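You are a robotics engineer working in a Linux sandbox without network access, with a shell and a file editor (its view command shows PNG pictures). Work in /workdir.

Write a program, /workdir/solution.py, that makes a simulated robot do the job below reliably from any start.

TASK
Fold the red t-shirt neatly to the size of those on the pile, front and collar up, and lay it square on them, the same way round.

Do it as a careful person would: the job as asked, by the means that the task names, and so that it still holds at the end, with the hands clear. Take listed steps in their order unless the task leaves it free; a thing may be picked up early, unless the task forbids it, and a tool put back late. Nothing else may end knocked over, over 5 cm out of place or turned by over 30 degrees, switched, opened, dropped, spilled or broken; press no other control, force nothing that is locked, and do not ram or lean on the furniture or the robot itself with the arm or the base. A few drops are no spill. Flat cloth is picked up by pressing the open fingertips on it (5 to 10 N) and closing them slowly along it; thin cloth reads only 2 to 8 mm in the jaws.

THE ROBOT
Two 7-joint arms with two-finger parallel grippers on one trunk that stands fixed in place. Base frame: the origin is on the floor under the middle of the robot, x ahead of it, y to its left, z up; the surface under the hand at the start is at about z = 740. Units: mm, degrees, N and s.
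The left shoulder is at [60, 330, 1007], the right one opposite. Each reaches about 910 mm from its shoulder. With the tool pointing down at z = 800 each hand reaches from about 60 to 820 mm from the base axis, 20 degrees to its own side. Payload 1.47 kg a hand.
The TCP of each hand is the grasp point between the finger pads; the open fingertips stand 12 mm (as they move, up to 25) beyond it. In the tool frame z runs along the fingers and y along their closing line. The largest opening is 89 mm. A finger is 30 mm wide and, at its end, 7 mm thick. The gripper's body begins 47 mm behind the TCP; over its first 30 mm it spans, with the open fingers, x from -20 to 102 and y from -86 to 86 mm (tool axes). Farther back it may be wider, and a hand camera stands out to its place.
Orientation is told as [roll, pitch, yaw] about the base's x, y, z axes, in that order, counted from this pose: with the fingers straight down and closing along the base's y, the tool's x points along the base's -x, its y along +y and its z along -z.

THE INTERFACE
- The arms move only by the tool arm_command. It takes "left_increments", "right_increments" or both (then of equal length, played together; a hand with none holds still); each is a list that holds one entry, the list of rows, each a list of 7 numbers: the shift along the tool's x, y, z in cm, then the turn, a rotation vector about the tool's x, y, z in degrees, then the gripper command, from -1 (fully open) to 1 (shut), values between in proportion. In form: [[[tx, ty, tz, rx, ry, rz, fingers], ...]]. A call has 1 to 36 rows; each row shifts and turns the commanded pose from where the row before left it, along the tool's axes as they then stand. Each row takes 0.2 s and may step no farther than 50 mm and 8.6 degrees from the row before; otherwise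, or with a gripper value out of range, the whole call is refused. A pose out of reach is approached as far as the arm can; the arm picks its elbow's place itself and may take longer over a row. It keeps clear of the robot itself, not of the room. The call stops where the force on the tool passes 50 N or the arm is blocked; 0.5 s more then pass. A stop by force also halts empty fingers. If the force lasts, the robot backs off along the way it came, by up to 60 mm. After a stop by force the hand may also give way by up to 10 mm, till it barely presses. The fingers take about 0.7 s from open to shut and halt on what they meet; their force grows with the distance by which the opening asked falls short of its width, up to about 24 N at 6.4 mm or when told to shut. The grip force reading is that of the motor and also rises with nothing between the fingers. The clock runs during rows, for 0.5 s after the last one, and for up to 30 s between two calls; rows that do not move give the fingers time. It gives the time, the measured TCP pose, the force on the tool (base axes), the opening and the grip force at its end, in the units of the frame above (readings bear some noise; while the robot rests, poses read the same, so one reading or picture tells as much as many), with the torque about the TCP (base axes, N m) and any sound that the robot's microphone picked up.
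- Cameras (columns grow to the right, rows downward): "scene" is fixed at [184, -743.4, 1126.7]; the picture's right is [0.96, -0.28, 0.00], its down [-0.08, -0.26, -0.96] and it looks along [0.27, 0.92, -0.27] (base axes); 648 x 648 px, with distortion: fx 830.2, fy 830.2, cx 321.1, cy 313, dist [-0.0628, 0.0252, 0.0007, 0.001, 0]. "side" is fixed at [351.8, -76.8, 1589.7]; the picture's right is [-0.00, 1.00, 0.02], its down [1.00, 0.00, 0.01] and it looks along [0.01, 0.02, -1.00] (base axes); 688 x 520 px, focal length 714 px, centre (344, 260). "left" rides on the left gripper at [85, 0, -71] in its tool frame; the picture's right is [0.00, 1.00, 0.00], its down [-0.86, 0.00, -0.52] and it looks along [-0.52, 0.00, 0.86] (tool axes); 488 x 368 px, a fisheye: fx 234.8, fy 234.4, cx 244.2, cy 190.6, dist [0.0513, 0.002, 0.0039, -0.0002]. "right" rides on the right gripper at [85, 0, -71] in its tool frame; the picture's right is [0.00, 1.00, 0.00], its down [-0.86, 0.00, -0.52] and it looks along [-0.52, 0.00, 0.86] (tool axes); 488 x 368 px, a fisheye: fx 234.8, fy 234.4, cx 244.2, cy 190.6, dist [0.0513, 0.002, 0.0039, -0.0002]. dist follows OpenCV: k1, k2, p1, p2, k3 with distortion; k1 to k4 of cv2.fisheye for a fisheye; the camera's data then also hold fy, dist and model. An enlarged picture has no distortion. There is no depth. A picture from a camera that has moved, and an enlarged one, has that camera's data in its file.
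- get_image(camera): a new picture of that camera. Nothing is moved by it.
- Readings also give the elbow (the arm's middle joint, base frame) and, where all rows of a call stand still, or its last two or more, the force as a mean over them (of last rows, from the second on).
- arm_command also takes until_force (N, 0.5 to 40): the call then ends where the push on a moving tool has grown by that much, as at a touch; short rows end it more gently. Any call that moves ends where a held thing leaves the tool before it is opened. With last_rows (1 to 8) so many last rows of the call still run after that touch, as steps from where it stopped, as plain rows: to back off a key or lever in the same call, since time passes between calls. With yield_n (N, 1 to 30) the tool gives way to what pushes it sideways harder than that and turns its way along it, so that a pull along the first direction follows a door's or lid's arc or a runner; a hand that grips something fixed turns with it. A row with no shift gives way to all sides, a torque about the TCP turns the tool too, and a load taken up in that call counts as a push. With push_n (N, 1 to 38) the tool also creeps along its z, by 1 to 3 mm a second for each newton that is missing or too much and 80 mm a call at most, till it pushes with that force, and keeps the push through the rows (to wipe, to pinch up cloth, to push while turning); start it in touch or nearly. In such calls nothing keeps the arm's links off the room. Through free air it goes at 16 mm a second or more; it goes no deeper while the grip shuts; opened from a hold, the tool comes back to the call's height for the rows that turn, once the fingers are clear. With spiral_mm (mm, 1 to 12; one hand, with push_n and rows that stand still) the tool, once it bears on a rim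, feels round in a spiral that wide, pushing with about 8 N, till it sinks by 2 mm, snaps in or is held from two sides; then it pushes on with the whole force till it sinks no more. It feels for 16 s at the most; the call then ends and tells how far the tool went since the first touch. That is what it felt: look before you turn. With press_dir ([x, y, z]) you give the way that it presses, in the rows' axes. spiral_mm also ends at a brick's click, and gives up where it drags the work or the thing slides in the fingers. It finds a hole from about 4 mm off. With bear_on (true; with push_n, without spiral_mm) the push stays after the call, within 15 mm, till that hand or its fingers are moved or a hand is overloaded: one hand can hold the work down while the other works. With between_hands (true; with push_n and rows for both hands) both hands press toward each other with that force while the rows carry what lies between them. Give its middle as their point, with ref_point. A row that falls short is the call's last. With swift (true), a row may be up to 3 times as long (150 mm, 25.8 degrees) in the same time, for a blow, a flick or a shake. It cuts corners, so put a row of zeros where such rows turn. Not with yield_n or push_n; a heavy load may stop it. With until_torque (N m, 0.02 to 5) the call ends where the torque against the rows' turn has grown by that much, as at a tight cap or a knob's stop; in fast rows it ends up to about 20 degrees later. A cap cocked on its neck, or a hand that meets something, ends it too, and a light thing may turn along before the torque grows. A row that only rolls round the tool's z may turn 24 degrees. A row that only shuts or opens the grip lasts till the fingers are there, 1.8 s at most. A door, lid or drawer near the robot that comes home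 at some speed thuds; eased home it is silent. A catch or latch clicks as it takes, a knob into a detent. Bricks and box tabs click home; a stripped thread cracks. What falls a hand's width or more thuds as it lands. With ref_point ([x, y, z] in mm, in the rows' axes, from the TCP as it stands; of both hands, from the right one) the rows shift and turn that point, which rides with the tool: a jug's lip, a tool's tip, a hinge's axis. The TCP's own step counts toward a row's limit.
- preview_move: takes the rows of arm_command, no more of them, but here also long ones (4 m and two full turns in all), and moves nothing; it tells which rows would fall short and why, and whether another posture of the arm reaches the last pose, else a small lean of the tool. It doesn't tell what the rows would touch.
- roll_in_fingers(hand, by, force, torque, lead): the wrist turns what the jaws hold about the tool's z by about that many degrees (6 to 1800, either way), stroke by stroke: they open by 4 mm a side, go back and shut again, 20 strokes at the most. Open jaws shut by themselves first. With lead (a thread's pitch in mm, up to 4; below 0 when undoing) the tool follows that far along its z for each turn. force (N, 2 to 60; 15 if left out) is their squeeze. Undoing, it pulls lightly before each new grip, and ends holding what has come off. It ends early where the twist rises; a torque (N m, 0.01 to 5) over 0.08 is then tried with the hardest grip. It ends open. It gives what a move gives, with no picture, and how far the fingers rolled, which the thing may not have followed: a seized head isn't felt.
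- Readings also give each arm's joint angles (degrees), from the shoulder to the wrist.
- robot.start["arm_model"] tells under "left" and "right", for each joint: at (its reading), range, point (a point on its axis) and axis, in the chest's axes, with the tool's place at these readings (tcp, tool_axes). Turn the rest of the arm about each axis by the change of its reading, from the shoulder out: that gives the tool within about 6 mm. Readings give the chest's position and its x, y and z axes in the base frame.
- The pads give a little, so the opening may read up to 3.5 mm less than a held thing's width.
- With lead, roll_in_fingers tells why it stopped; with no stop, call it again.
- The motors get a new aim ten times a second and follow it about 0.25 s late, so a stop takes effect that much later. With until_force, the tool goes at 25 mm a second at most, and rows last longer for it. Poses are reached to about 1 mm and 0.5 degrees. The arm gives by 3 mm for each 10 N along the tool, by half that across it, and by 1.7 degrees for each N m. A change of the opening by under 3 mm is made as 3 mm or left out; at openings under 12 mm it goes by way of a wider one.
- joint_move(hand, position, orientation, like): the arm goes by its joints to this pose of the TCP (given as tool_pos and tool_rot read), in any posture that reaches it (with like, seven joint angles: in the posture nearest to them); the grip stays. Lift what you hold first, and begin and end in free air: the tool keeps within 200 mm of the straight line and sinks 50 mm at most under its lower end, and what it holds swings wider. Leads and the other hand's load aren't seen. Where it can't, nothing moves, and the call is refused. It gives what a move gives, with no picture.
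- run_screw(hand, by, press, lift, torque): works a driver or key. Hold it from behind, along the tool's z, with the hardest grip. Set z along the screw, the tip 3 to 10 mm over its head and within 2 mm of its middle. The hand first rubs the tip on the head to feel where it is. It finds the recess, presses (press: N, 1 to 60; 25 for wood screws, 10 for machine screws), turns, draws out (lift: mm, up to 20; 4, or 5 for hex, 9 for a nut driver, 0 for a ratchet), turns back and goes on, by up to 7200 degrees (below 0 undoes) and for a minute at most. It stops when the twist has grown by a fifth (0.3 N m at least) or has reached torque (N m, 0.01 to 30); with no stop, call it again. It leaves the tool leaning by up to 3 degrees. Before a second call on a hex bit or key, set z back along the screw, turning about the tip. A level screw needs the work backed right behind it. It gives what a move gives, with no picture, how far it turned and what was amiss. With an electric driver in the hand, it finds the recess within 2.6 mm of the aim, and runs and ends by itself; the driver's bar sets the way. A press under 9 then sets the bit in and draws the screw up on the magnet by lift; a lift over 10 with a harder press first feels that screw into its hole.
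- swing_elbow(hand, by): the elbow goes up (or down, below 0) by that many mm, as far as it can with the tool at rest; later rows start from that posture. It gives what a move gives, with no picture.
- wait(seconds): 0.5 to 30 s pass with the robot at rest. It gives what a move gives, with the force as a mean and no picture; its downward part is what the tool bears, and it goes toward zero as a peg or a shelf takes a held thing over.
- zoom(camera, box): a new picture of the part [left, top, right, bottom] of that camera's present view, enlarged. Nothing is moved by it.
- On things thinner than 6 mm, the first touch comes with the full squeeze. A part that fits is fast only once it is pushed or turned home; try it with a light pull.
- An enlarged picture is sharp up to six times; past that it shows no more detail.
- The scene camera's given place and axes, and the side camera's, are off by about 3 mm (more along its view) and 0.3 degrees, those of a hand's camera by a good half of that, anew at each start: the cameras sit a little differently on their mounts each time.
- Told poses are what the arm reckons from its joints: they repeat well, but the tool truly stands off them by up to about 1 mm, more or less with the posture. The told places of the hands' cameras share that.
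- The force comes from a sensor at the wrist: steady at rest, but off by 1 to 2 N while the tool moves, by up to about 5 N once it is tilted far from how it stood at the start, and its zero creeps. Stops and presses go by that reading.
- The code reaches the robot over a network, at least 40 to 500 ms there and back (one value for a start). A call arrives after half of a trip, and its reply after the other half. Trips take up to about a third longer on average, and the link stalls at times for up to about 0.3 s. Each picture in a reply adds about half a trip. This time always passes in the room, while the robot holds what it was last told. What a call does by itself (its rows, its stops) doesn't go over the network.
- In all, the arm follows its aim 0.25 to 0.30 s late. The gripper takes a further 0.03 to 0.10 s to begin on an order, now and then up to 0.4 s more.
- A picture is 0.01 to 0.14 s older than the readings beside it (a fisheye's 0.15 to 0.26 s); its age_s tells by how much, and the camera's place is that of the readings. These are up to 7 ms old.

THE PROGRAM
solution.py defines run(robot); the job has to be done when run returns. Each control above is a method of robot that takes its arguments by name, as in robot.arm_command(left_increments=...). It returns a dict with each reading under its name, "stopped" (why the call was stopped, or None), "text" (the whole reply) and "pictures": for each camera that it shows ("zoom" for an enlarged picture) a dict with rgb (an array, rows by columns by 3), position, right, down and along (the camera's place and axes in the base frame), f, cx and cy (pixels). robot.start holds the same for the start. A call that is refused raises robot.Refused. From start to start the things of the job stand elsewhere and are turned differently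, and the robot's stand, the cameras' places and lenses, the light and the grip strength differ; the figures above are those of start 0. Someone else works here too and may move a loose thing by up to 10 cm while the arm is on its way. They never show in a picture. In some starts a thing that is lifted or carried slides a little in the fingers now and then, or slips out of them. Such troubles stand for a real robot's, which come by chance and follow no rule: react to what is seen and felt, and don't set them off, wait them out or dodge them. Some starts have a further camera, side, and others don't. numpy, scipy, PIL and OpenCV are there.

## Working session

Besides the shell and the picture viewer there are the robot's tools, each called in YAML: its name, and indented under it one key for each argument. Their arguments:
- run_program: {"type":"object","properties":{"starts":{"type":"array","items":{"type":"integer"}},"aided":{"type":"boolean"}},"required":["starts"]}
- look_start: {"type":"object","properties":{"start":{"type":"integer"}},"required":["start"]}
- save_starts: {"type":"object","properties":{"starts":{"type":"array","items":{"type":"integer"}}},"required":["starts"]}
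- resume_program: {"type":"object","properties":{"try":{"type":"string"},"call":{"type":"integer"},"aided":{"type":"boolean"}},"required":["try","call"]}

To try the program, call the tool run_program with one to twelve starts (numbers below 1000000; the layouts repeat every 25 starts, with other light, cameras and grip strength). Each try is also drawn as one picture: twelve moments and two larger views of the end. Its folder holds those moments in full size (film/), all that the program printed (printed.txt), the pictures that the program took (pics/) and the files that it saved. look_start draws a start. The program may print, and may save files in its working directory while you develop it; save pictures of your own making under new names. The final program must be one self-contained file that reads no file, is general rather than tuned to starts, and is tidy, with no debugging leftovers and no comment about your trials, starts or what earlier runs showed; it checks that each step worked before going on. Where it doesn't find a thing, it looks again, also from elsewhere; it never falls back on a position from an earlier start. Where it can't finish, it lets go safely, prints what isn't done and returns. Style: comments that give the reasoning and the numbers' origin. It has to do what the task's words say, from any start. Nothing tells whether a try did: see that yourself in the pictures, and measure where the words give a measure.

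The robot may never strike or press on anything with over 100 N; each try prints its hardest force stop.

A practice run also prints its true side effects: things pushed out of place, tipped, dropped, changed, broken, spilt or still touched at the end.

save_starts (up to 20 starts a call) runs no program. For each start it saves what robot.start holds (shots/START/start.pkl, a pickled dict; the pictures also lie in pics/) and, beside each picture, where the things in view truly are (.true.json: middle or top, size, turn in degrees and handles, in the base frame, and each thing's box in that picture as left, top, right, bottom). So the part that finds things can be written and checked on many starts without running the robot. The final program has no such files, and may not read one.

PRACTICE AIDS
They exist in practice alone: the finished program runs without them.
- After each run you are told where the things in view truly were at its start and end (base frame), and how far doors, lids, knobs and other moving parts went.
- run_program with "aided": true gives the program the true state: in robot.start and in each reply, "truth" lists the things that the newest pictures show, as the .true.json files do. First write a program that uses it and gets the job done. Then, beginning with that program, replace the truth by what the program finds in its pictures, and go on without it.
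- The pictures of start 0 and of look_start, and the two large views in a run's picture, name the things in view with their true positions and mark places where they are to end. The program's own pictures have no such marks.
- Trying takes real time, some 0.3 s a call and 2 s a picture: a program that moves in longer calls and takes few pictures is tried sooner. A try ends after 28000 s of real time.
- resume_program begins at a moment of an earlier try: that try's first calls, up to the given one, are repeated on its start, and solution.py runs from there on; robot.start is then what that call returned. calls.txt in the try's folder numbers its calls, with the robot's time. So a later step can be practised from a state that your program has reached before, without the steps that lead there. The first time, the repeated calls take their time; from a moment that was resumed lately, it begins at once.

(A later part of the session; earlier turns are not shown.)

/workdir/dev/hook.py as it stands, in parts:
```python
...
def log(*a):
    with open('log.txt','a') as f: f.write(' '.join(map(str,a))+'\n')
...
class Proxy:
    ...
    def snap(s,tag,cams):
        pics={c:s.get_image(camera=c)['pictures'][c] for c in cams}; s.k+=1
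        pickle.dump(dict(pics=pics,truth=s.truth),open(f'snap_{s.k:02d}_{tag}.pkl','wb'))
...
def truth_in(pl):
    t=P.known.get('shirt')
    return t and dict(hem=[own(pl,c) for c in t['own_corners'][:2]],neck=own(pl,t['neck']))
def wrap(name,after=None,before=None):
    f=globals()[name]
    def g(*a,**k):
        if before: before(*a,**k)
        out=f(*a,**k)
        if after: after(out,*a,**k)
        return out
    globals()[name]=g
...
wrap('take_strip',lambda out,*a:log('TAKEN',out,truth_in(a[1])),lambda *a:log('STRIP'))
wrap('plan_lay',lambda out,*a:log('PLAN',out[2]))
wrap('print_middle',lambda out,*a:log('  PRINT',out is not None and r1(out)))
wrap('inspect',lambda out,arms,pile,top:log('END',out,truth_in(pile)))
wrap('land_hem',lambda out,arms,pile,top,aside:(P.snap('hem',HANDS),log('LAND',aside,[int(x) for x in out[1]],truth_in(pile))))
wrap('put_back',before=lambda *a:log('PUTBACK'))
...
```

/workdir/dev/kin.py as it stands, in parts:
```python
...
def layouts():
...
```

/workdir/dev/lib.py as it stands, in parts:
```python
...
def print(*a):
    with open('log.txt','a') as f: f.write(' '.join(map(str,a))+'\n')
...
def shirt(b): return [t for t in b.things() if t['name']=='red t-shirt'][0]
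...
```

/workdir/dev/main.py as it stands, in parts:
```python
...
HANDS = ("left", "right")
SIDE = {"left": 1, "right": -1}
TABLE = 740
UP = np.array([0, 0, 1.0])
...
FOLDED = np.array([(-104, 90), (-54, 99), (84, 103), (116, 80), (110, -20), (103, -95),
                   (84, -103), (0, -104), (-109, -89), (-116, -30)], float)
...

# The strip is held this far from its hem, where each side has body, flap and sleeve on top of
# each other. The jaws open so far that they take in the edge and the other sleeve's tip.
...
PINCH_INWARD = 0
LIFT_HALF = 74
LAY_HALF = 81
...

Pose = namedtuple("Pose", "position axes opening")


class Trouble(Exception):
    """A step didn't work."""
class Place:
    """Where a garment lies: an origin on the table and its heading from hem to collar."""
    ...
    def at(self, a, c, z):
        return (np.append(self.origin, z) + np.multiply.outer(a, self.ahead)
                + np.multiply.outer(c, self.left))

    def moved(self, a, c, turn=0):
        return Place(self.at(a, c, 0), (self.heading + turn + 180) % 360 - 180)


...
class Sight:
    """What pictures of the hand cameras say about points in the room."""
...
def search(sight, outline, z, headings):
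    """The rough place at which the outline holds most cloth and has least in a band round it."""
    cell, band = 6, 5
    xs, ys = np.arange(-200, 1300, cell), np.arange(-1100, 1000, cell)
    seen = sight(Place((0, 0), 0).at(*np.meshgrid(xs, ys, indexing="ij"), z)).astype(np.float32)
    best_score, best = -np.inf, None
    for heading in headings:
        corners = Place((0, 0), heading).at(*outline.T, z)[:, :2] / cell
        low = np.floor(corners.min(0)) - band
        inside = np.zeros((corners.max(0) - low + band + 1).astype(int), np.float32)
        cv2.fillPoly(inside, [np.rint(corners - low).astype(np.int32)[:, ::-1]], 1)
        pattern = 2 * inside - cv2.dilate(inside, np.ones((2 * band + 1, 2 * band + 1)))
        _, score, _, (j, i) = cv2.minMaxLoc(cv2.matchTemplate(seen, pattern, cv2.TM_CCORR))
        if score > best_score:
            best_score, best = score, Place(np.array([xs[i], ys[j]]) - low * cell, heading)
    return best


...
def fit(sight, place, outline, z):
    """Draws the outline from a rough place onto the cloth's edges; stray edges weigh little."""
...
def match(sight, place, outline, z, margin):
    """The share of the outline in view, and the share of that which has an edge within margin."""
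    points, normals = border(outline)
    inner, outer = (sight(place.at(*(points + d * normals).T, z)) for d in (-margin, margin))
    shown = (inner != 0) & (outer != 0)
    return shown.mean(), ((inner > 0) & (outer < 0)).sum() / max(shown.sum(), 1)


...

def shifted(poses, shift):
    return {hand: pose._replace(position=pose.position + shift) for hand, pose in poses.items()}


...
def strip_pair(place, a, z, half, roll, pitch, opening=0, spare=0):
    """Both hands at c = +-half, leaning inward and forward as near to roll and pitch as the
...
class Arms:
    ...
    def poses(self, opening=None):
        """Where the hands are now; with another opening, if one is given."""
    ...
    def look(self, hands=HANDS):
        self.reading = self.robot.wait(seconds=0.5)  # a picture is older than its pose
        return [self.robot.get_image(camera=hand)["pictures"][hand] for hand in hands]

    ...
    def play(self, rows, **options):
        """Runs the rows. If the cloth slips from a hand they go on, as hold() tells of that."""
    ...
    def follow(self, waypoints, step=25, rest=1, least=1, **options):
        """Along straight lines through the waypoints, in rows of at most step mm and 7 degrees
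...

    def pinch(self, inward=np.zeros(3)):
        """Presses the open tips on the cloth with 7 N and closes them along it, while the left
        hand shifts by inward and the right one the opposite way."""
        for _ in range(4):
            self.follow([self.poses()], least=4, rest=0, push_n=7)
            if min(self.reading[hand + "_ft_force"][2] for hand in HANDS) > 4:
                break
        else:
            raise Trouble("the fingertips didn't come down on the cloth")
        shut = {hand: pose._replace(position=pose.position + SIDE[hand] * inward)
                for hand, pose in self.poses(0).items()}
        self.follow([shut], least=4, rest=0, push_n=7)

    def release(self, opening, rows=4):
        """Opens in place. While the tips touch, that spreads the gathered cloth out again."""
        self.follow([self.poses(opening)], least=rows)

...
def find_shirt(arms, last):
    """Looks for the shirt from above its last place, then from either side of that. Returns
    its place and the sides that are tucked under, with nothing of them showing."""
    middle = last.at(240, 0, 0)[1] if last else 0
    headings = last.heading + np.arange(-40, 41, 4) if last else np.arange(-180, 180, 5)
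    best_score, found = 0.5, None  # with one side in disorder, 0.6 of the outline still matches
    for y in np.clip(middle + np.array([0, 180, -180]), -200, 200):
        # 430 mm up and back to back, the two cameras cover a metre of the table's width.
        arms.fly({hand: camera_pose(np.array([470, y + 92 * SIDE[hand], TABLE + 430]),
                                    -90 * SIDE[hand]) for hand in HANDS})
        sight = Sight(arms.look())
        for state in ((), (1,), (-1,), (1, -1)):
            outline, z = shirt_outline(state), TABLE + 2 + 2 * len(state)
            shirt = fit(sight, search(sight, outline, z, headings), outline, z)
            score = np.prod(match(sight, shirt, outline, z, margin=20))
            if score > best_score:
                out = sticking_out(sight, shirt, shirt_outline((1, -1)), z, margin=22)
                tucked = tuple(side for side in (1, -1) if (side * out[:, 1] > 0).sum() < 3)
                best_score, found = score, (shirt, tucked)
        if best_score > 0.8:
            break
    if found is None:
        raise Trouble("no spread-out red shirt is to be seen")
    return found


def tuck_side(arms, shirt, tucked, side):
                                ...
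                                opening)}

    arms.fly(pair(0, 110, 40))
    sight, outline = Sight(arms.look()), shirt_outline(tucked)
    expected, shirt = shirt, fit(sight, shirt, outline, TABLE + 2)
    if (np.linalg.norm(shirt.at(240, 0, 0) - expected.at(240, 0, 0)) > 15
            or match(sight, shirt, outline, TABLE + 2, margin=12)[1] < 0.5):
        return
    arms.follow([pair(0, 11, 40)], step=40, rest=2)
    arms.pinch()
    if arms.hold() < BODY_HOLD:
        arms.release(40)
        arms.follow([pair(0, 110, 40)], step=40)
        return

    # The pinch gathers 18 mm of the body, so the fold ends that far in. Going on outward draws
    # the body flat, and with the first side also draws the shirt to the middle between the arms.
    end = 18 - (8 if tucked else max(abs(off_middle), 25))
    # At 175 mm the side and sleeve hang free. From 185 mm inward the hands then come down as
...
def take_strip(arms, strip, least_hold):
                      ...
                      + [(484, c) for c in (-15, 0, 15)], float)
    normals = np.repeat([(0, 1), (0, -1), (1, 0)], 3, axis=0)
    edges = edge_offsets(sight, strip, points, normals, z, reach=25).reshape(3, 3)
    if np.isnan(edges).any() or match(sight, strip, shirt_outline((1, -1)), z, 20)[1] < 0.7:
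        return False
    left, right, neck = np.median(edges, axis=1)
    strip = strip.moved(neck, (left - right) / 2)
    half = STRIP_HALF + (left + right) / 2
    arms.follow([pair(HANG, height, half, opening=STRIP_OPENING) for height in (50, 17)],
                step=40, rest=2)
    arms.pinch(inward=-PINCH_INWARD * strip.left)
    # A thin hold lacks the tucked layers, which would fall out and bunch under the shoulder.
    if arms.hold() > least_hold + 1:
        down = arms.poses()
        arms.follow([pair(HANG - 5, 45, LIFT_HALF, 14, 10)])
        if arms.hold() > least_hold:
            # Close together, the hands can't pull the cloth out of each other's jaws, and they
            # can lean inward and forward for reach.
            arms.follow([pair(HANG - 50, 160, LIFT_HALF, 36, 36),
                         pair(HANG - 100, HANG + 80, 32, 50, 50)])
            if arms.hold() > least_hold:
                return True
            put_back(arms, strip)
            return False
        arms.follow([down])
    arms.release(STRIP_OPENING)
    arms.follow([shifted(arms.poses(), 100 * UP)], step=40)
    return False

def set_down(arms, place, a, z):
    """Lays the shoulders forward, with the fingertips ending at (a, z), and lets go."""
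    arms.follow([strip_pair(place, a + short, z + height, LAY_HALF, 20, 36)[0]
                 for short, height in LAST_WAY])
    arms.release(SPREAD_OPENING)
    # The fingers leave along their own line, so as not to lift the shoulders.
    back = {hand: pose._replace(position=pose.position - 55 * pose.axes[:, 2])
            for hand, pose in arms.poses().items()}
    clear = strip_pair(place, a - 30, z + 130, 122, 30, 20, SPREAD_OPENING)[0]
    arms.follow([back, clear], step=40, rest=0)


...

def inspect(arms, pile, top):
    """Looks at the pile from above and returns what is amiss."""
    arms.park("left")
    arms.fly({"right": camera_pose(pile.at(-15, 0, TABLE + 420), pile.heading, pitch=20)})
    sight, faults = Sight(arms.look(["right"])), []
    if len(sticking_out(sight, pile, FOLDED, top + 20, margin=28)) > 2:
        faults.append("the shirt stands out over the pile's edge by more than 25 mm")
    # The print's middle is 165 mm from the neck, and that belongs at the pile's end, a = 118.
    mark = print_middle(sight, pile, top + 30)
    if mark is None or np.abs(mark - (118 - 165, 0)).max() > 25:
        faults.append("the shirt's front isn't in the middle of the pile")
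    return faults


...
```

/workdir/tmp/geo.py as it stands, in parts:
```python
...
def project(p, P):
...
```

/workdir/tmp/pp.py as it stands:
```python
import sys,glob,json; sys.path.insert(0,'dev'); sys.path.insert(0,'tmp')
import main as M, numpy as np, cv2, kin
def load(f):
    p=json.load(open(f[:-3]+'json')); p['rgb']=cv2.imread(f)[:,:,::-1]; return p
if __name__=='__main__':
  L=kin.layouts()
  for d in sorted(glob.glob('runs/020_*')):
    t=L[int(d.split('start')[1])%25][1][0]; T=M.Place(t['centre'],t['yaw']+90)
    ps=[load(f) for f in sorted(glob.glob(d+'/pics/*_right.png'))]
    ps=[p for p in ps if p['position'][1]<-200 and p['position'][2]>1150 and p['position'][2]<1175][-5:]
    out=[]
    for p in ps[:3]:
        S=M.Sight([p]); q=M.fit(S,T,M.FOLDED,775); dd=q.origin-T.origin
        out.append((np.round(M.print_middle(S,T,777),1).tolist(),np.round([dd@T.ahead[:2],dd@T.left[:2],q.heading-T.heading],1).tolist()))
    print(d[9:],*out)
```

View /workdir/tmp/o.png

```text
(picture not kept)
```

```bash
cd /workdir && sed -n '/^TAKEN True/,$p' runs/023_start70016/log.txt | cut -c1-260
```

```text
TAKEN True {'hem': [[281.2, 31.8], [278.7, -34.3]], 'neck': [388.9, 0.2]}
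62 preview every row is in reach
PLAN 124
63 arm_c 17  t=123.2 real=1044  | [278.9, -286.7, 1239.3] w=6.3 F=[-0.7, -0.6, -0.3] | [293.3, -376.7, 1240.8] w=5.9 F=[-0.5, -1.8, -1.1] 
64 wait None  t=124.3 real=1058  | [279.3, -286.4, 1239.1] w=6.3 F=[-0.7, -0.3, -0.3] | [293.5, -376.3, 1240.8] w=5.9 F=[-0.7, -1.8, -1.1] 
65 image left
66 image right
  MATCH 10 12 [100.0, 94.3]
  PEEK [0.7, 1.4] 0.1
67 arm_c 5  t=126.9 real=1096  | [279.3, -286.4, 1239.0] w=6.3 F=[-0.5, -0.4, -0.7] | [293.5, -376.2, 1240.9] w=30.4 F=[-0.6, -1.7, -0.6] 
68 arm_c 6  t=128.8 real=1113  | [279.3, -286.4, 1239.0] w=6.3 F=[-0.6, -0.6, -0.7] | [293.6, -376.3, 1240.8] w=0.0 F=[-0.6, -1.5, -0.9] 
PUTBACK
69 arm_c 21  t=133.7 real=1172  | [204.3, 52.1, 1203.2] w=6.3 F=[-0.7, -0.5, -0.9] | [200.9, -38.9, 1202.0] w=0.0 F=[-0.6, -1.2, -0.6] 
70 arm_c 18  t=138.0 real=1227  | [466.8, 93.8, 948.0] w=6.3 F=[-0.5, -0.7, -0.2] | [462.7, -92.1, 948.5] w=0.0 F=[-0.5, -1.3, -0.9] 
71 arm_c 13  t=141.3 real=1281  | [625.9, 83.3, 773.6] w=5.9 F=[-3.5, 0.1, 10.9] | [619.5, -91.4, 768.2] w=0.0 F=[-1.6, -1.3, 1.9] 
72 arm_c 5  t=144.7 real=1331  | [625.6, 82.6, 775.7] w=44.6 F=[-0.4, -0.3, 0.2] | [620.6, -90.6, 768.4] w=44.6 F=[0.0, 0.5, 1.4] 
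73 arm_c 5  t=146.8 real=1348  | [600.0, 131.5, 889.2] w=44.6 F=[-0.7, -0.5, -0.2] | [594.7, -134.6, 895.7] w=43.6 F=[-0.3, -0.7, -1.0] 
74 joint left  t=148.8 real=1351  | [470.0, 178.5, 1099.4] w=44.6 F=[-0.4, -0.2, -0.1] | [594.2, -134.3, 896.2] w=43.6 F=[-0.7, -1.0, -0.7] 
75 joint right  t=151.1 real=1354  | [469.8, 178.0, 1099.1] w=44.6 F=[-0.4, -0.3, 0.3] | [469.9, -176.2, 1099.6] w=43.6 F=[0.3, 0.6, 0.0] 
76 wait None  t=152.2 real=1356  | [469.8, 178.1, 1099.2] w=44.6 F=[-0.5, -0.3, -0.1] | [470.0, -176.0, 1099.4] w=43.6 F=[0.2, 0.6, 0.0] 
77 image left
78 image right
  MATCH 19 20 [83.6, 25.5]
  MATCH 15 20 [82.5, 18.4]
  MATCH 15 20 [82.5, 17.8]
  MATCH 11 20 [87.1, 55.5]
79 joint left  t=154.2 real=1361  | [469.3, 358.9, 1099.1] w=44.6 F=[-0.7, -0.2, -0.1] | [470.1, -175.7, 1099.2] w=43.6 F=[0.3, 0.4, 0.1] 
80 joint right  t=156.4 real=1364  | [470.7, 358.1, 1099.3] w=44.6 F=[-0.5, -0.2, -0.3] | [470.6, 3.7, 1099.2] w=43.6 F=[0.0, 0.6, -0.2] 
81 wait None  t=157.5 real=1365  | [470.6, 358.1, 1099.3] w=44.6 F=[-0.3, -0.2, -0.2] | [470.6, 3.8, 1099.2] w=43.6 F=[0.0, 0.4, -0.1] 
82 image left
83 image right
  MATCH 19 20 [5.7, 0.0]
  MATCH 15 20 [77.7, 28.7]
  MATCH 15 20 [84.8, 0.0]
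  MATCH 11 20 [97.2, 28.9]
84 joint_move REFUSED it found no way there; nothing moved
85 joint right  t=160.0 real=1371  | [470.7, 357.7, 1099.3] w=44.6 F=[-0.3, -0.2, -0.1] | [469.6, -357.4, 1099.2] w=43.6 F=[-0.1, 0.2, 0.0] 
86 joint left  t=162.6 real=1375  | [470.1, -0.5, 1099.6] w=44.6 F=[-0.6, -0.3, -0.3] | [470.2, -356.3, 1098.6] w=43.6 F=[0.0, 0.4, 0.1] 
87 wait None  t=163.7 real=1375  | [470.6, -0.3, 1099.3] w=44.6 F=[-0.3, -0.6, -0.2] | [470.1, -356.4, 1098.6] w=43.6 F=[-0.1, 0.4, 0.2] 
88 image left
89 image right
  MATCH 19 20 [4.1, 0.0]
  MATCH 15 20 [89.6, 16.9]
  MATCH 15 20 [96.2, 20.2]
  MATCH 11 20 [93.8, 55.7]
SHIRT [61.9, -360.7] 8.1 (1, -1) {'hem': [[298.7, 395.7], [207.1, 333.9]], 'neck': [642.4, 369.1]}
90 joint right  t=165.3 real=1380  | [470.7, -0.3, 1099.3] w=44.6 F=[-0.5, -0.3, -0.2] | [450.0, -335.9, 1098.5] w=43.6 F=[0.0, 0.5, 0.0] 
91 wait None  t=166.4 real=1381  | [470.7, -0.3, 1099.3] w=44.6 F=[-0.5, -0.5, -0.1] | [450.3, -336.2, 1098.6] w=43.6 F=[0.4, 0.4, -0.1] 
92 image right
  MATCH 10 18 [100.0, 94.3]
  PRINT [-61.4, 8.8]
93 joint right  t=169.5 real=1387  | [470.6, -0.3, 1099.3] w=44.6 F=[-0.4, -0.3, -0.4] | [344.4, -262.0, 1064.3] w=43.6 F=[-0.3, 0.3, -0.5] 
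94 wait None  t=170.7 real=1389  | [470.6, -0.3, 1099.3] w=44.6 F=[-0.3, -0.3, -0.2] | [344.5, -262.0, 1064.4] w=43.6 F=[-0.1, 0.3, -0.3] 
95 image right
96 joint right  t=173.1 real=1393  | [470.6, -0.3, 1099.2] w=44.6 F=[-0.4, -0.2, -0.3] | [364.5, -379.3, 1063.8] w=43.6 F=[0.0, 0.2, -0.7] 
97 wait None  t=174.2 real=1394  | [470.6, -0.3, 1099.3] w=44.6 F=[-0.2, -0.3, -0.2] | [364.6, -379.3, 1063.9] w=43.6 F=[0.1, 0.3, -0.5] 
98 image right
  MATCH 10 10 [100.0, 94.3]
PILE 423.41840072105737 -308.7861521109896 9.270155146759379 779 ([0.1, -1.8], 0.3)
STRIP
99 joint left  t=178.5 real=1399  | [447.9, -205.4, 874.3] w=44.6 F=[-0.1, -0.5, -0.5] | [364.6, -379.3, 1063.9] w=43.6 F=[-0.1, 0.4, -0.6] 
100 joint right  t=181.2 real=1403  | [448.1, -205.2, 874.4] w=44.6 F=[-0.3, -0.5, -0.1] | [475.4, -403.6, 874.2] w=43.6 F=[0.4, 0.5, -0.2] 
101 wait None  t=182.3 real=1405  | [448.0, -205.2, 874.4] w=44.6 F=[-0.3, -0.4, -0.2] | [475.5, -403.5, 874.3] w=43.6 F=[0.3, 0.6, 0.2] 
102 image left
103 image right
  MATCH 11 20 [62.4, 88.3]
104 arm_c 5  t=184.1 real=1410 stopped in row 4 (right hand): the force on the tool passed its limit at 50 N (the readings are from after the stop); the commanded pose is now the measured one | [449.5, -219.7, 803.6] w=44.6 F=[-0.1, -0.7, -0.2] | [473.5, -382.
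LETGO
105 arm_c 5  t=185.8 real=1414  | [449.8, -219.6, 804.9] w=44.6 F=[-0.3, -0.4, -0.2] | [473.1, -382.7, 804.8] w=43.6 F=[0.0, 0.6, 0.1] 
106 arm_c 10  t=189.4 real=1420  | [449.3, -218.3, 1019.6] w=44.6 F=[-0.4, -0.5, -0.2] | [472.2, -382.5, 1019.5] w=43.6 F=[0.4, 0.4, -0.1] 
107 wait None  t=190.5 real=1422  | [449.2, -218.4, 1019.5] w=44.6 F=[-0.4, -0.5, -0.2] | [472.2, -382.5, 1019.4] w=43.6 F=[0.5, 0.6, -0.1] 
108 image right
109 joint left  t=195.6 real=1429  | [384.6, -81.5, 860.5] w=44.6 F=[-0.7, -0.7, 0.0] | [472.5, -382.8, 1019.5] w=43.6 F=[0.1, 0.6, -0.1] 
110 image left
```

```bash
cd /workdir && cat > tmp/v70.py <<'E'
import sys,glob; sys.path.insert(0,'tmp')
from pp import *
from geo import project
d='runs/023_start70016'; fs=sorted(glob.glob(d+'/pics/*.png')); print([f.split('/')[-1] for f in fs])
def ortho(ps):
    X,Y=np.meshgrid(np.arange(800,120,-1.5),np.arange(400,-480,-1.5),indexing='ij'); P=np.stack([X,Y,X*0+745],-1); im=np.zeros(X.shape+(3,),'u1'); best=np.full(X.shape,1e9)
    for p in ps:
        U,V,ok=project(p,P); x=cv2.remap(np.ascontiguousarray(p['rgb']),U.astype('f4'),V.astype('f4'),cv2.INTER_CUBIC); dd=np.linalg.norm(P-p['position'],axis=-1); m=(dd<best)&(V<290)&(V>0)&(U>0)&(U<487); im[m]=x[m]; best[m]=dd[m]
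    return im
out=[]
for d in ('runs/023_start70016','runs/023_start68005','runs/023_start69012'):
    ps=[load(f) for f in sorted(glob.glob(d+'/pics/*_left.png')+glob.glob(d+'/pics/*_right.png'))]
    ps=[p for p in ps if abs(p['position'][0]-470)<3 and abs(p['position'][2]-1170)<3]
    out.append(ortho(ps[6:8]))
cv2.imwrite('tmp/o.png',np.hstack(out)[:,:,::-1])
E
python tmp/v70.py >/dev/null; cp tmp/o.png tmp/o1.png; python tmp/hem.py 'runs/023_start6[4-8]*/snap_*_hem.pkl,runs/023_start74*/snap_01_hem.pkl' >/dev/null; python -c "
import cv2,numpy as np
a=cv2.imread('tmp/o1.png');b=cv2.imread('tmp/o.png');w=max(a.shape[1],b.shape[1])
cv2.imwrite('tmp/o.png',np.vstack([np.pad(x,((0,0),(0,w-x.shape[1]),(0,0))) for x in (a,b)]))"
```

```text
(no output)
```

View /workdir/tmp/o.png

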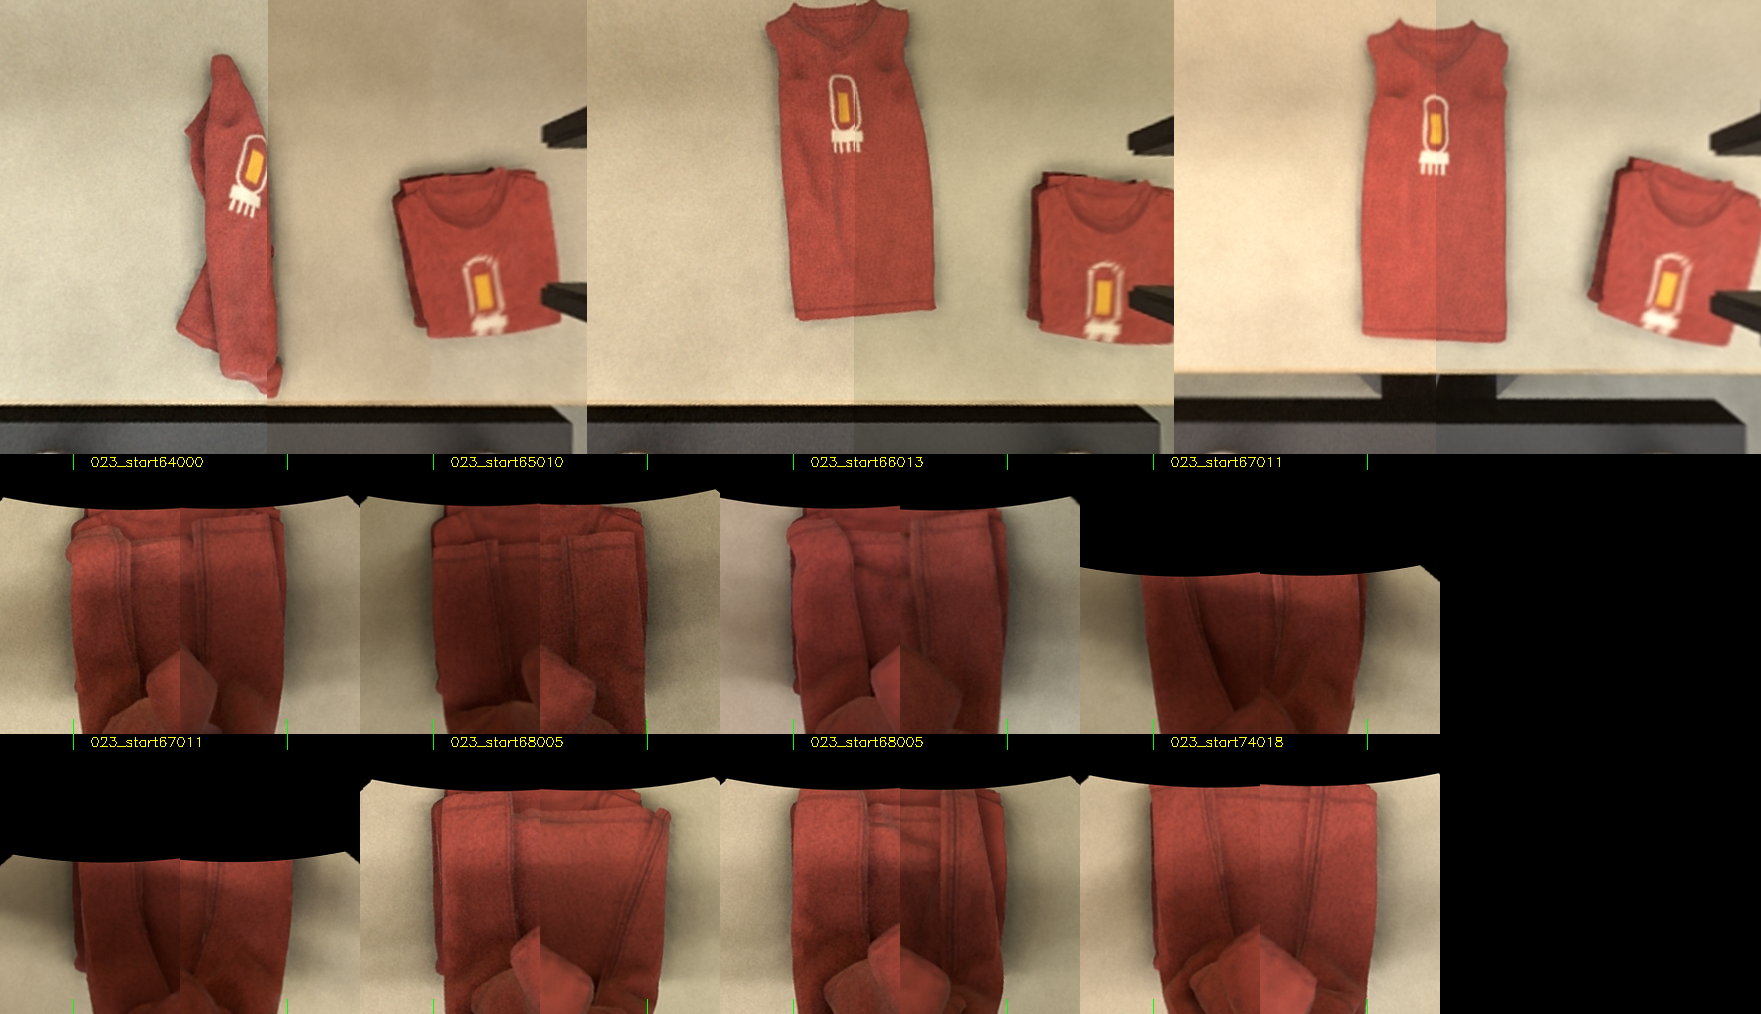

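```bash
cd /workdir && cp dev/main.py dev/main23.py && python - <<'E'
s=open('dev/main.py').read()
def rep(a,b):
    global s
    assert s.count(a)==1,(s.count(a),a); s=s.replace(a,b)
i=s.index('# The strip is held this far'); j=s.index('Pose = namedtuple')
s=s[:i]+'''# The strip is held this far from its hem and this far from its middle, where jaws opened so
# wide gather the body together with the flap under it.
HANG, STRIP_HALF, STRIP_OPENING = 404, 84, 44
# The shut jaws read under 1.6 mm when empty, about 3 on the body alone and 4.5 to 8 with the flap.
BODY_HOLD, FULL_HOLD = 2.0, 4.2
# Half the hands' distance: the pinches leave 77 mm. A little more holds the shoulders taut to be
# laid; much less, with the fingers rolled inward, curls the hanging flaps shut.
LAY_HALF, CARRY_HALF, CARRY_ROLL = 81, 32, 55

# The fingertips' way over the pile, as a, height over it, roll and pitch. From LANDING they come
# back by as much as they sink, which keeps the hem half taut; the hem settles at about a = 100.
LANDING = 124
WAY_BACK = [(79, 362, CARRY_ROLL, 42), (-11, 278, CARRY_ROLL, 22)]
# They then arch forward over the fold and end 80 mm, their distance from the neck, short of the
# pile's collar end, on the 22 mm of cloth that lie under them.
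WAY_ON = [(-100, 190, 36, 10), (-90, 160, 30, 12), (-52, 116, 26, 20), (-10, 90, 20, 36),
          (32, 56, 20, 36), (40, 22, 20, 36)]

'''+s[j:]
rep('''def shifted(poses, shift):
    return {hand: pose._replace(position=pose.position + shift) for hand, pose in poses.items()}
''','''def shifted(poses, shift, apart=0):
    """Both poses moved by shift; the left one also by apart, the right one against it."""
    return {hand: pose._replace(position=pose.position + shift + SIDE[hand] * apart)
            for hand, pose in poses.items()}
''')
i=s.index('    def pinch(self'); j=s.index('    def release')
s=s[:i]+'''    def pinch(self, poses):
        """Comes down to these poses just over the cloth, the last 45 mm ready to stop at a
        touch, presses the open tips on it with 7 N and closes them along it."""
        self.follow([shifted(poses, 45 * UP)], step=40, rest=0)
        self.follow([poses], until_force=15)
        for _ in range(4):
            self.follow([self.poses()], least=4, rest=0, push_n=7)
            if min(self.reading[hand + "_ft_force"][2] for hand in HANDS) > 4:
                self.follow([self.poses(0)], least=4, rest=0, push_n=7)
                return
        raise Trouble("the fingertips didn't come down on the cloth")

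'''+s[j:]
rep('''    arms.follow([pair(0, 11, 40)], step=40, rest=2)
    arms.pinch()
''','''    arms.pinch(pair(0, 11, 40))
''')
rep('''    arms.follow([pair(HANG, height, half, opening=STRIP_OPENING) for height in (50, 17)],
                step=40, rest=2)
    arms.pinch(inward=-PINCH_INWARD * strip.left)
''','''    arms.pinch(pair(HANG, 17, half, opening=STRIP_OPENING))
''')
s=s.replace('LIFT_HALF','74')
rep("HANG + 80, 32, 50, 50)","HANG + 80, CARRY_HALF, 50, 50)")
rep('''            if score > best_score:
                out =''','''            # The pile, too, fits one end of the outline, but it leaves the other end bare.
            if score > best_score and (sight(shirt.at(*core, z)) > 0).mean() > 0.8:
                out =''')
rep('''    best_score, found = 0.5, None  # with''','''    core = np.meshgrid(np.arange(20, 461, 10.0), np.arange(-70, 71, 10.0))
    best_score, found = 0.5, None  # with''')
i=s.index('def set_down'); j=s.index('def inspect')
s=s[:i]+'''def leave_shoulders(arms, place, a, z):
    """Lets go of the shoulders, which the fingertips have laid down at (a, z)."""
    arms.release(STRIP_OPENING)
    # The fingers leave along their own line, so as not to lift the cloth.
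    back = {hand: pose._replace(position=pose.position - 55 * pose.axes[:, 2])
            for hand, pose in arms.poses().items()}
    clear = strip_pair(place, a - 30, z + 130, 122, 30, 20, STRIP_OPENING)[0]
    arms.follow([back, clear], step=40, rest=0)


def put_back(arms, strip):
    """Lays the hanging strip out on the table again, hem first, and drags it 30 mm straight."""
    def pair(a, height, half, roll, pitch):
        return strip_pair(strip, a, TABLE + height, half, roll, pitch)[0]

    arms.follow([pair(0, HANG + 40, CARRY_HALF, 50, 10)], rest=6)
    arms.follow([pair(0, HANG - 20, CARRY_HALF, 50, 10), pair(270, 190, LAY_HALF, 36, 20),
                 pair(HANG + 22, 42, LAY_HALF, 20, 36), pair(HANG + 30, 8, LAY_HALF, 20, 36)])
    leave_shoulders(arms, strip, HANG + 30, TABLE + 8)


def plan_lay(arms, pile, top, aside=0):
    """The hands' poses over the pile, for a hem that is to land aside mm to the left."""
    # The model of the arms' range is rough, so other margins are tried till the robot agrees.
    for spare in (0, 20, 45, -20):
        def pair(a, height, half, roll, pitch):
            place = pile.moved(0, aside * height / HANG)
            return strip_pair(place, a, top + height, half, roll, pitch, spare=spare)

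        # The pile is seen best from its near end, but the arms may be too cramped there.
        views = {a: pair(a, HANG + 40, CARRY_HALF, 44, 16) for a in range(-135, -30, 20)}
        viewpoint = views[min(views, key=lambda a: views[a][1] + 15 * a)][0]
        # The left hand works far across the body; a wider span brings it nearer its shoulder.
        for half in (CARRY_HALF, 42, 50):
            front = next((a for a in range(LANDING, -60, -5)
                          if pair(a, HANG + 15, half, CARRY_ROLL, 50)[1] < np.inf), -60)
            if front >= 40:
                break
        landing = pair(front, HANG + 15, half, CARRY_ROLL, 50)[0]
        back = [pair(a, height, half, *lean)[0] for a, height, *lean in WAY_BACK if a < front - 15]
        on = [pair(a, height, LAY_HALF, *lean)[0] for a, height, *lean in WAY_ON]
        if front > -60 and arms.reaches([viewpoint, landing, *back, *on]):
            return Plan(viewpoint, landing, front, half, back, on)
    raise Trouble("the pile is out of reach")


def carry_to_pile(arms, pile, top):
    """Brings the hanging strip to the pile's near end and looks at the pile once more. Returns
    its place, which is another one if it has been moved, or None if it isn't there."""
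    arms.follow([plan_lay(arms, pile, top).viewpoint])
    sight, z = Sight(arms.look()), top - 6
    for place in (pile, search(sight, FOLDED, z, pile.heading + np.arange(-40, 41, 4))):
        now = fit(sight, place, FOLDED, z)
        shown, share = match(sight, now, FOLDED, z, margin=12)
        if shown > 0.5 and share > 0.6:
            # This view is slanted, so a small difference says less than the look from above.
            return pile if np.linalg.norm(now.origin - pile.origin) < 10 else now
    return None


def fold_over(arms, pile, top, plan):
    """Sets the hem down at the pile's collar end and lays the strip back and forward again.
    Returns how far the cloth then reaches out to the left and to the right."""
    # Where the hands can't get as far as a = 95, a short run-up swings the hem there: it lands
    # half the run-up ahead of them. They take the wider span only on the way.
    run_up = 0 if plan.front >= 95 else np.clip(2 * (95 - plan.front), 30, 140)

    def short(share, more=0):
        return shifted(plan.landing, more - share * run_up * pile.ahead,
                       apart=share * (CARRY_HALF - plan.half) * pile.left)

    arms.follow([short(1, 15 * UP - max(40 - run_up, 0) * pile.ahead)])
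    # The hanging strip swings about once a second; two seconds bring it to rest.
    arms.follow([short(1)], step=10, rest=10)
    if run_up:
        arms.play([short(2 / 3), short(1 / 3), short(0)]
                  + [short(0, -drop * UP) for drop in (10, 58, 106) if plan.front + drop < 165])
    arms.follow(([] if run_up else [short(0, -25 * UP)]) + plan.back + plan.on[:1])
    arms.follow(plan.on[1:])
    # Here each camera looks straight down on the edge of its own side.
    sight = Sight(arms.look())
    a, c = np.meshgrid(np.arange(-30, 101, 10.0), np.arange(90, 160.0), indexing="ij")
    return [90 + (sight(pile.at(a, side * c, top + 8)) > 0).sum(1).max() for side in (1, -1)]


def lay_on_pile(arms, pile, top, outer):
    """Folds the hanging strip in half onto the pile; outer is the side that was tucked last."""
    # That side's flap opens wider as it hangs, and so does the left one, whose arm is the more
    # stretched. Each puts the hem 3.5 mm off toward its side.
    aside = -3.5 * (outer + 1)
    for tries_left in (2, 1, 0):
        plan = plan_lay(arms, pile, top, aside)
        left, right = fold_over(arms, pile, top, plan)
        # The pile itself reads up to 112 mm. Much more is a flap that shows beside the top half.
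        if max(left, right) <= EDGE or not tries_left:
            break
        aside -= np.clip((left - right) / 2, -8, 8)
        arms.follow(plan.on[::-1], rest=0)
    leave_shoulders(arms, pile, WAY_ON[-1][0], top + WAY_ON[-1][1])


'''+s[j:]
rep('''Pose = namedtuple("Pose", "position axes opening")
''','''EDGE = 118
Pose = namedtuple("Pose", "position axes opening")
# Pairs of poses over the pile; front and half are the landing's a and half span.
Plan = namedtuple("Plan", "viewpoint landing front half back on")
''')
open('dev/main.py','w').write(s)
h=open('dev/hook.py').read()
h=h.replace("wrap('land_hem',lambda out,arms,pile,top,aside:(P.snap('hem',HANDS),log('LAND',aside,[int(x) for x in out[1]],truth_in(pile))))","wrap('fold_over',lambda out,arms,pile,top,plan:(P.snap('hem',HANDS),log('LAND',plan.front,plan.half,[int(x) for x in out],truth_in(pile))))").replace("log('PLAN',out[2])","log('PLAN',out.front,out.half)")
open('dev/hook.py','w').write(h)
E
cat > tmp/k7.py <<'E'
import sys; sys.path.insert(0,'dev')
import main as M, numpy as np, kin, pickle, time
class A:
    def reaches(s,w): return True
def rp(p,pl):
    d=p.axes[:,2]; return round(np.degrees(np.arcsin(abs(d@pl.left)))),round(np.degrees(np.arctan2(d@pl.ahead,-d[2])))
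for i,(s,p) in enumerate(kin.layouts()):
    pl=M.Place(p[0]['centre'],p[0]['yaw']+90); P=M.plan_lay(A(),pl,781,0 if i in (0,11,13,22) else -7)
    print(i,pl.origin,pl.heading,P.front,P.half,' '.join('%d/%d/%d'%(rp(x['left'],pl)[1],rp(x['left'],pl)[0],rp(x['right'],pl)[0]) for x in [P.viewpoint,P.landing]+P.back+P.on[::5]))
E
python tmp/k7.py; cat > dev/v24.py <<'E'
def variant(rng,robot): return {}
E
cat dev/main.py dev/hook.py dev/v24.py > solution.py; python -c "import solution"
```

```text
0 [ 465. -513.] -7.0 -1 50 20/60/44 64/58/54 10/36/36 44/34/20
1 [ 344. -378.] 0.0 124 32 14/60/44 50/54/54 42/54/54 22/54/54 10/38/36 34/26/20
2 [ 404. -424.] 2.0 124 32 8/60/44 50/54/54 42/54/54 22/54/54 10/36/36 36/20/20
3 [ 432. -365.] -11.0 124 32 16/44/44 50/54/54 42/54/54 22/54/54 10/36/36 36/20/20
4 [ 440. -375.] 12.0 124 32 10/58/44 50/54/54 42/54/54 22/54/54 10/36/36 36/20/20
5 [ 415. -363.] -4.0 124 32 16/44/44 50/54/54 42/54/54 22/54/54 10/36/36 36/20/20
6 [ 455. -434.] 0.0 109 32 14/46/44 66/60/54 42/54/54 22/54/54 10/36/36 36/20/20
7 [ 450. -340.] 9.0 124 32 16/44/44 50/54/54 42/54/54 22/54/54 10/36/36 36/20/20
8 [ 372. -420.] 9.0 124 32 10/56/44 50/54/54 42/54/54 22/54/54 0/48/36 30/34/20
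9 [ 423. -411.] 1.0 124 32 12/52/44 50/54/54 42/54/54 22/54/54 10/36/36 36/20/20
10 [ 546. -434.] -15.0 14 50 20/52/44 68/52/54 28/54/54 10/36/36 42/24/20
11 [ 432. -511.] 14.0 54 32 16/74/44 60/76/54 22/54/54 -6/36/36 30/28/20
12 [ 426. -341.] -14.0 124 32 16/44/44 50/54/54 42/54/54 22/54/54 10/36/36 34/20/22
13 [ 521. -482.] 10.0 24 50 20/66/44 56/70/54 22/54/54 10/36/36 40/30/20
14 [ 544. -336.] 19.0 124 32 16/44/44 50/54/54 42/54/54 22/54/54 10/36/36 36/20/20
15 [ 433. -437.] 24.0 124 32 0/58/76 50/54/54 42/54/54 20/60/54 -10/30/36 26/16/20
16 [ 423. -307.] 9.0 124 32 16/44/44 50/54/54 42/54/54 22/54/54 10/36/36 36/20/20
17 [ 392. -316.] 27.0 124 32 8/60/44 50/54/54 42/54/54 22/54/54 4/50/36 28/28/20
18 [ 414. -414.] -18.0 109 32 16/44/44 66/52/54 42/54/54 22/54/54 10/36/36 36/20/20
19 [ 344. -318.] 3.0 124 32 16/48/44 50/54/54 42/54/54 22/54/54 10/36/36 32/20/26
20 [ 375. -321.] -16.0 124 32 14/44/52 50/54/54 42/54/54 22/54/54 10/36/36 32/20/40
21 [ 374. -400.] -16.0 124 32 16/44/44 50/54/54 42/54/54 22/54/54 10/36/36 34/20/24
22 [ 361. -476.] -4.0 124 32 6/66/44 60/62/54 42/54/54 22/54/54 6/46/36 30/26/20
23 [ 479. -378.] 14.0 124 32 10/48/44 50/54/54 42/54/54 22/54/54 10/36/36 36/20/20
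24 [ 508. -425.] 4.0 79 32 18/50/44 66/60/54 22/54/54 10/36/36 36/20/20
```

```bash
cd /workdir && sed -i 's/= 81, 32, 55/= 81, 32, 54/' dev/main.py && cat dev/main.py dev/hook.py dev/v24.py > solution.py; python -c "import solution"
```

```text
(no output)
```

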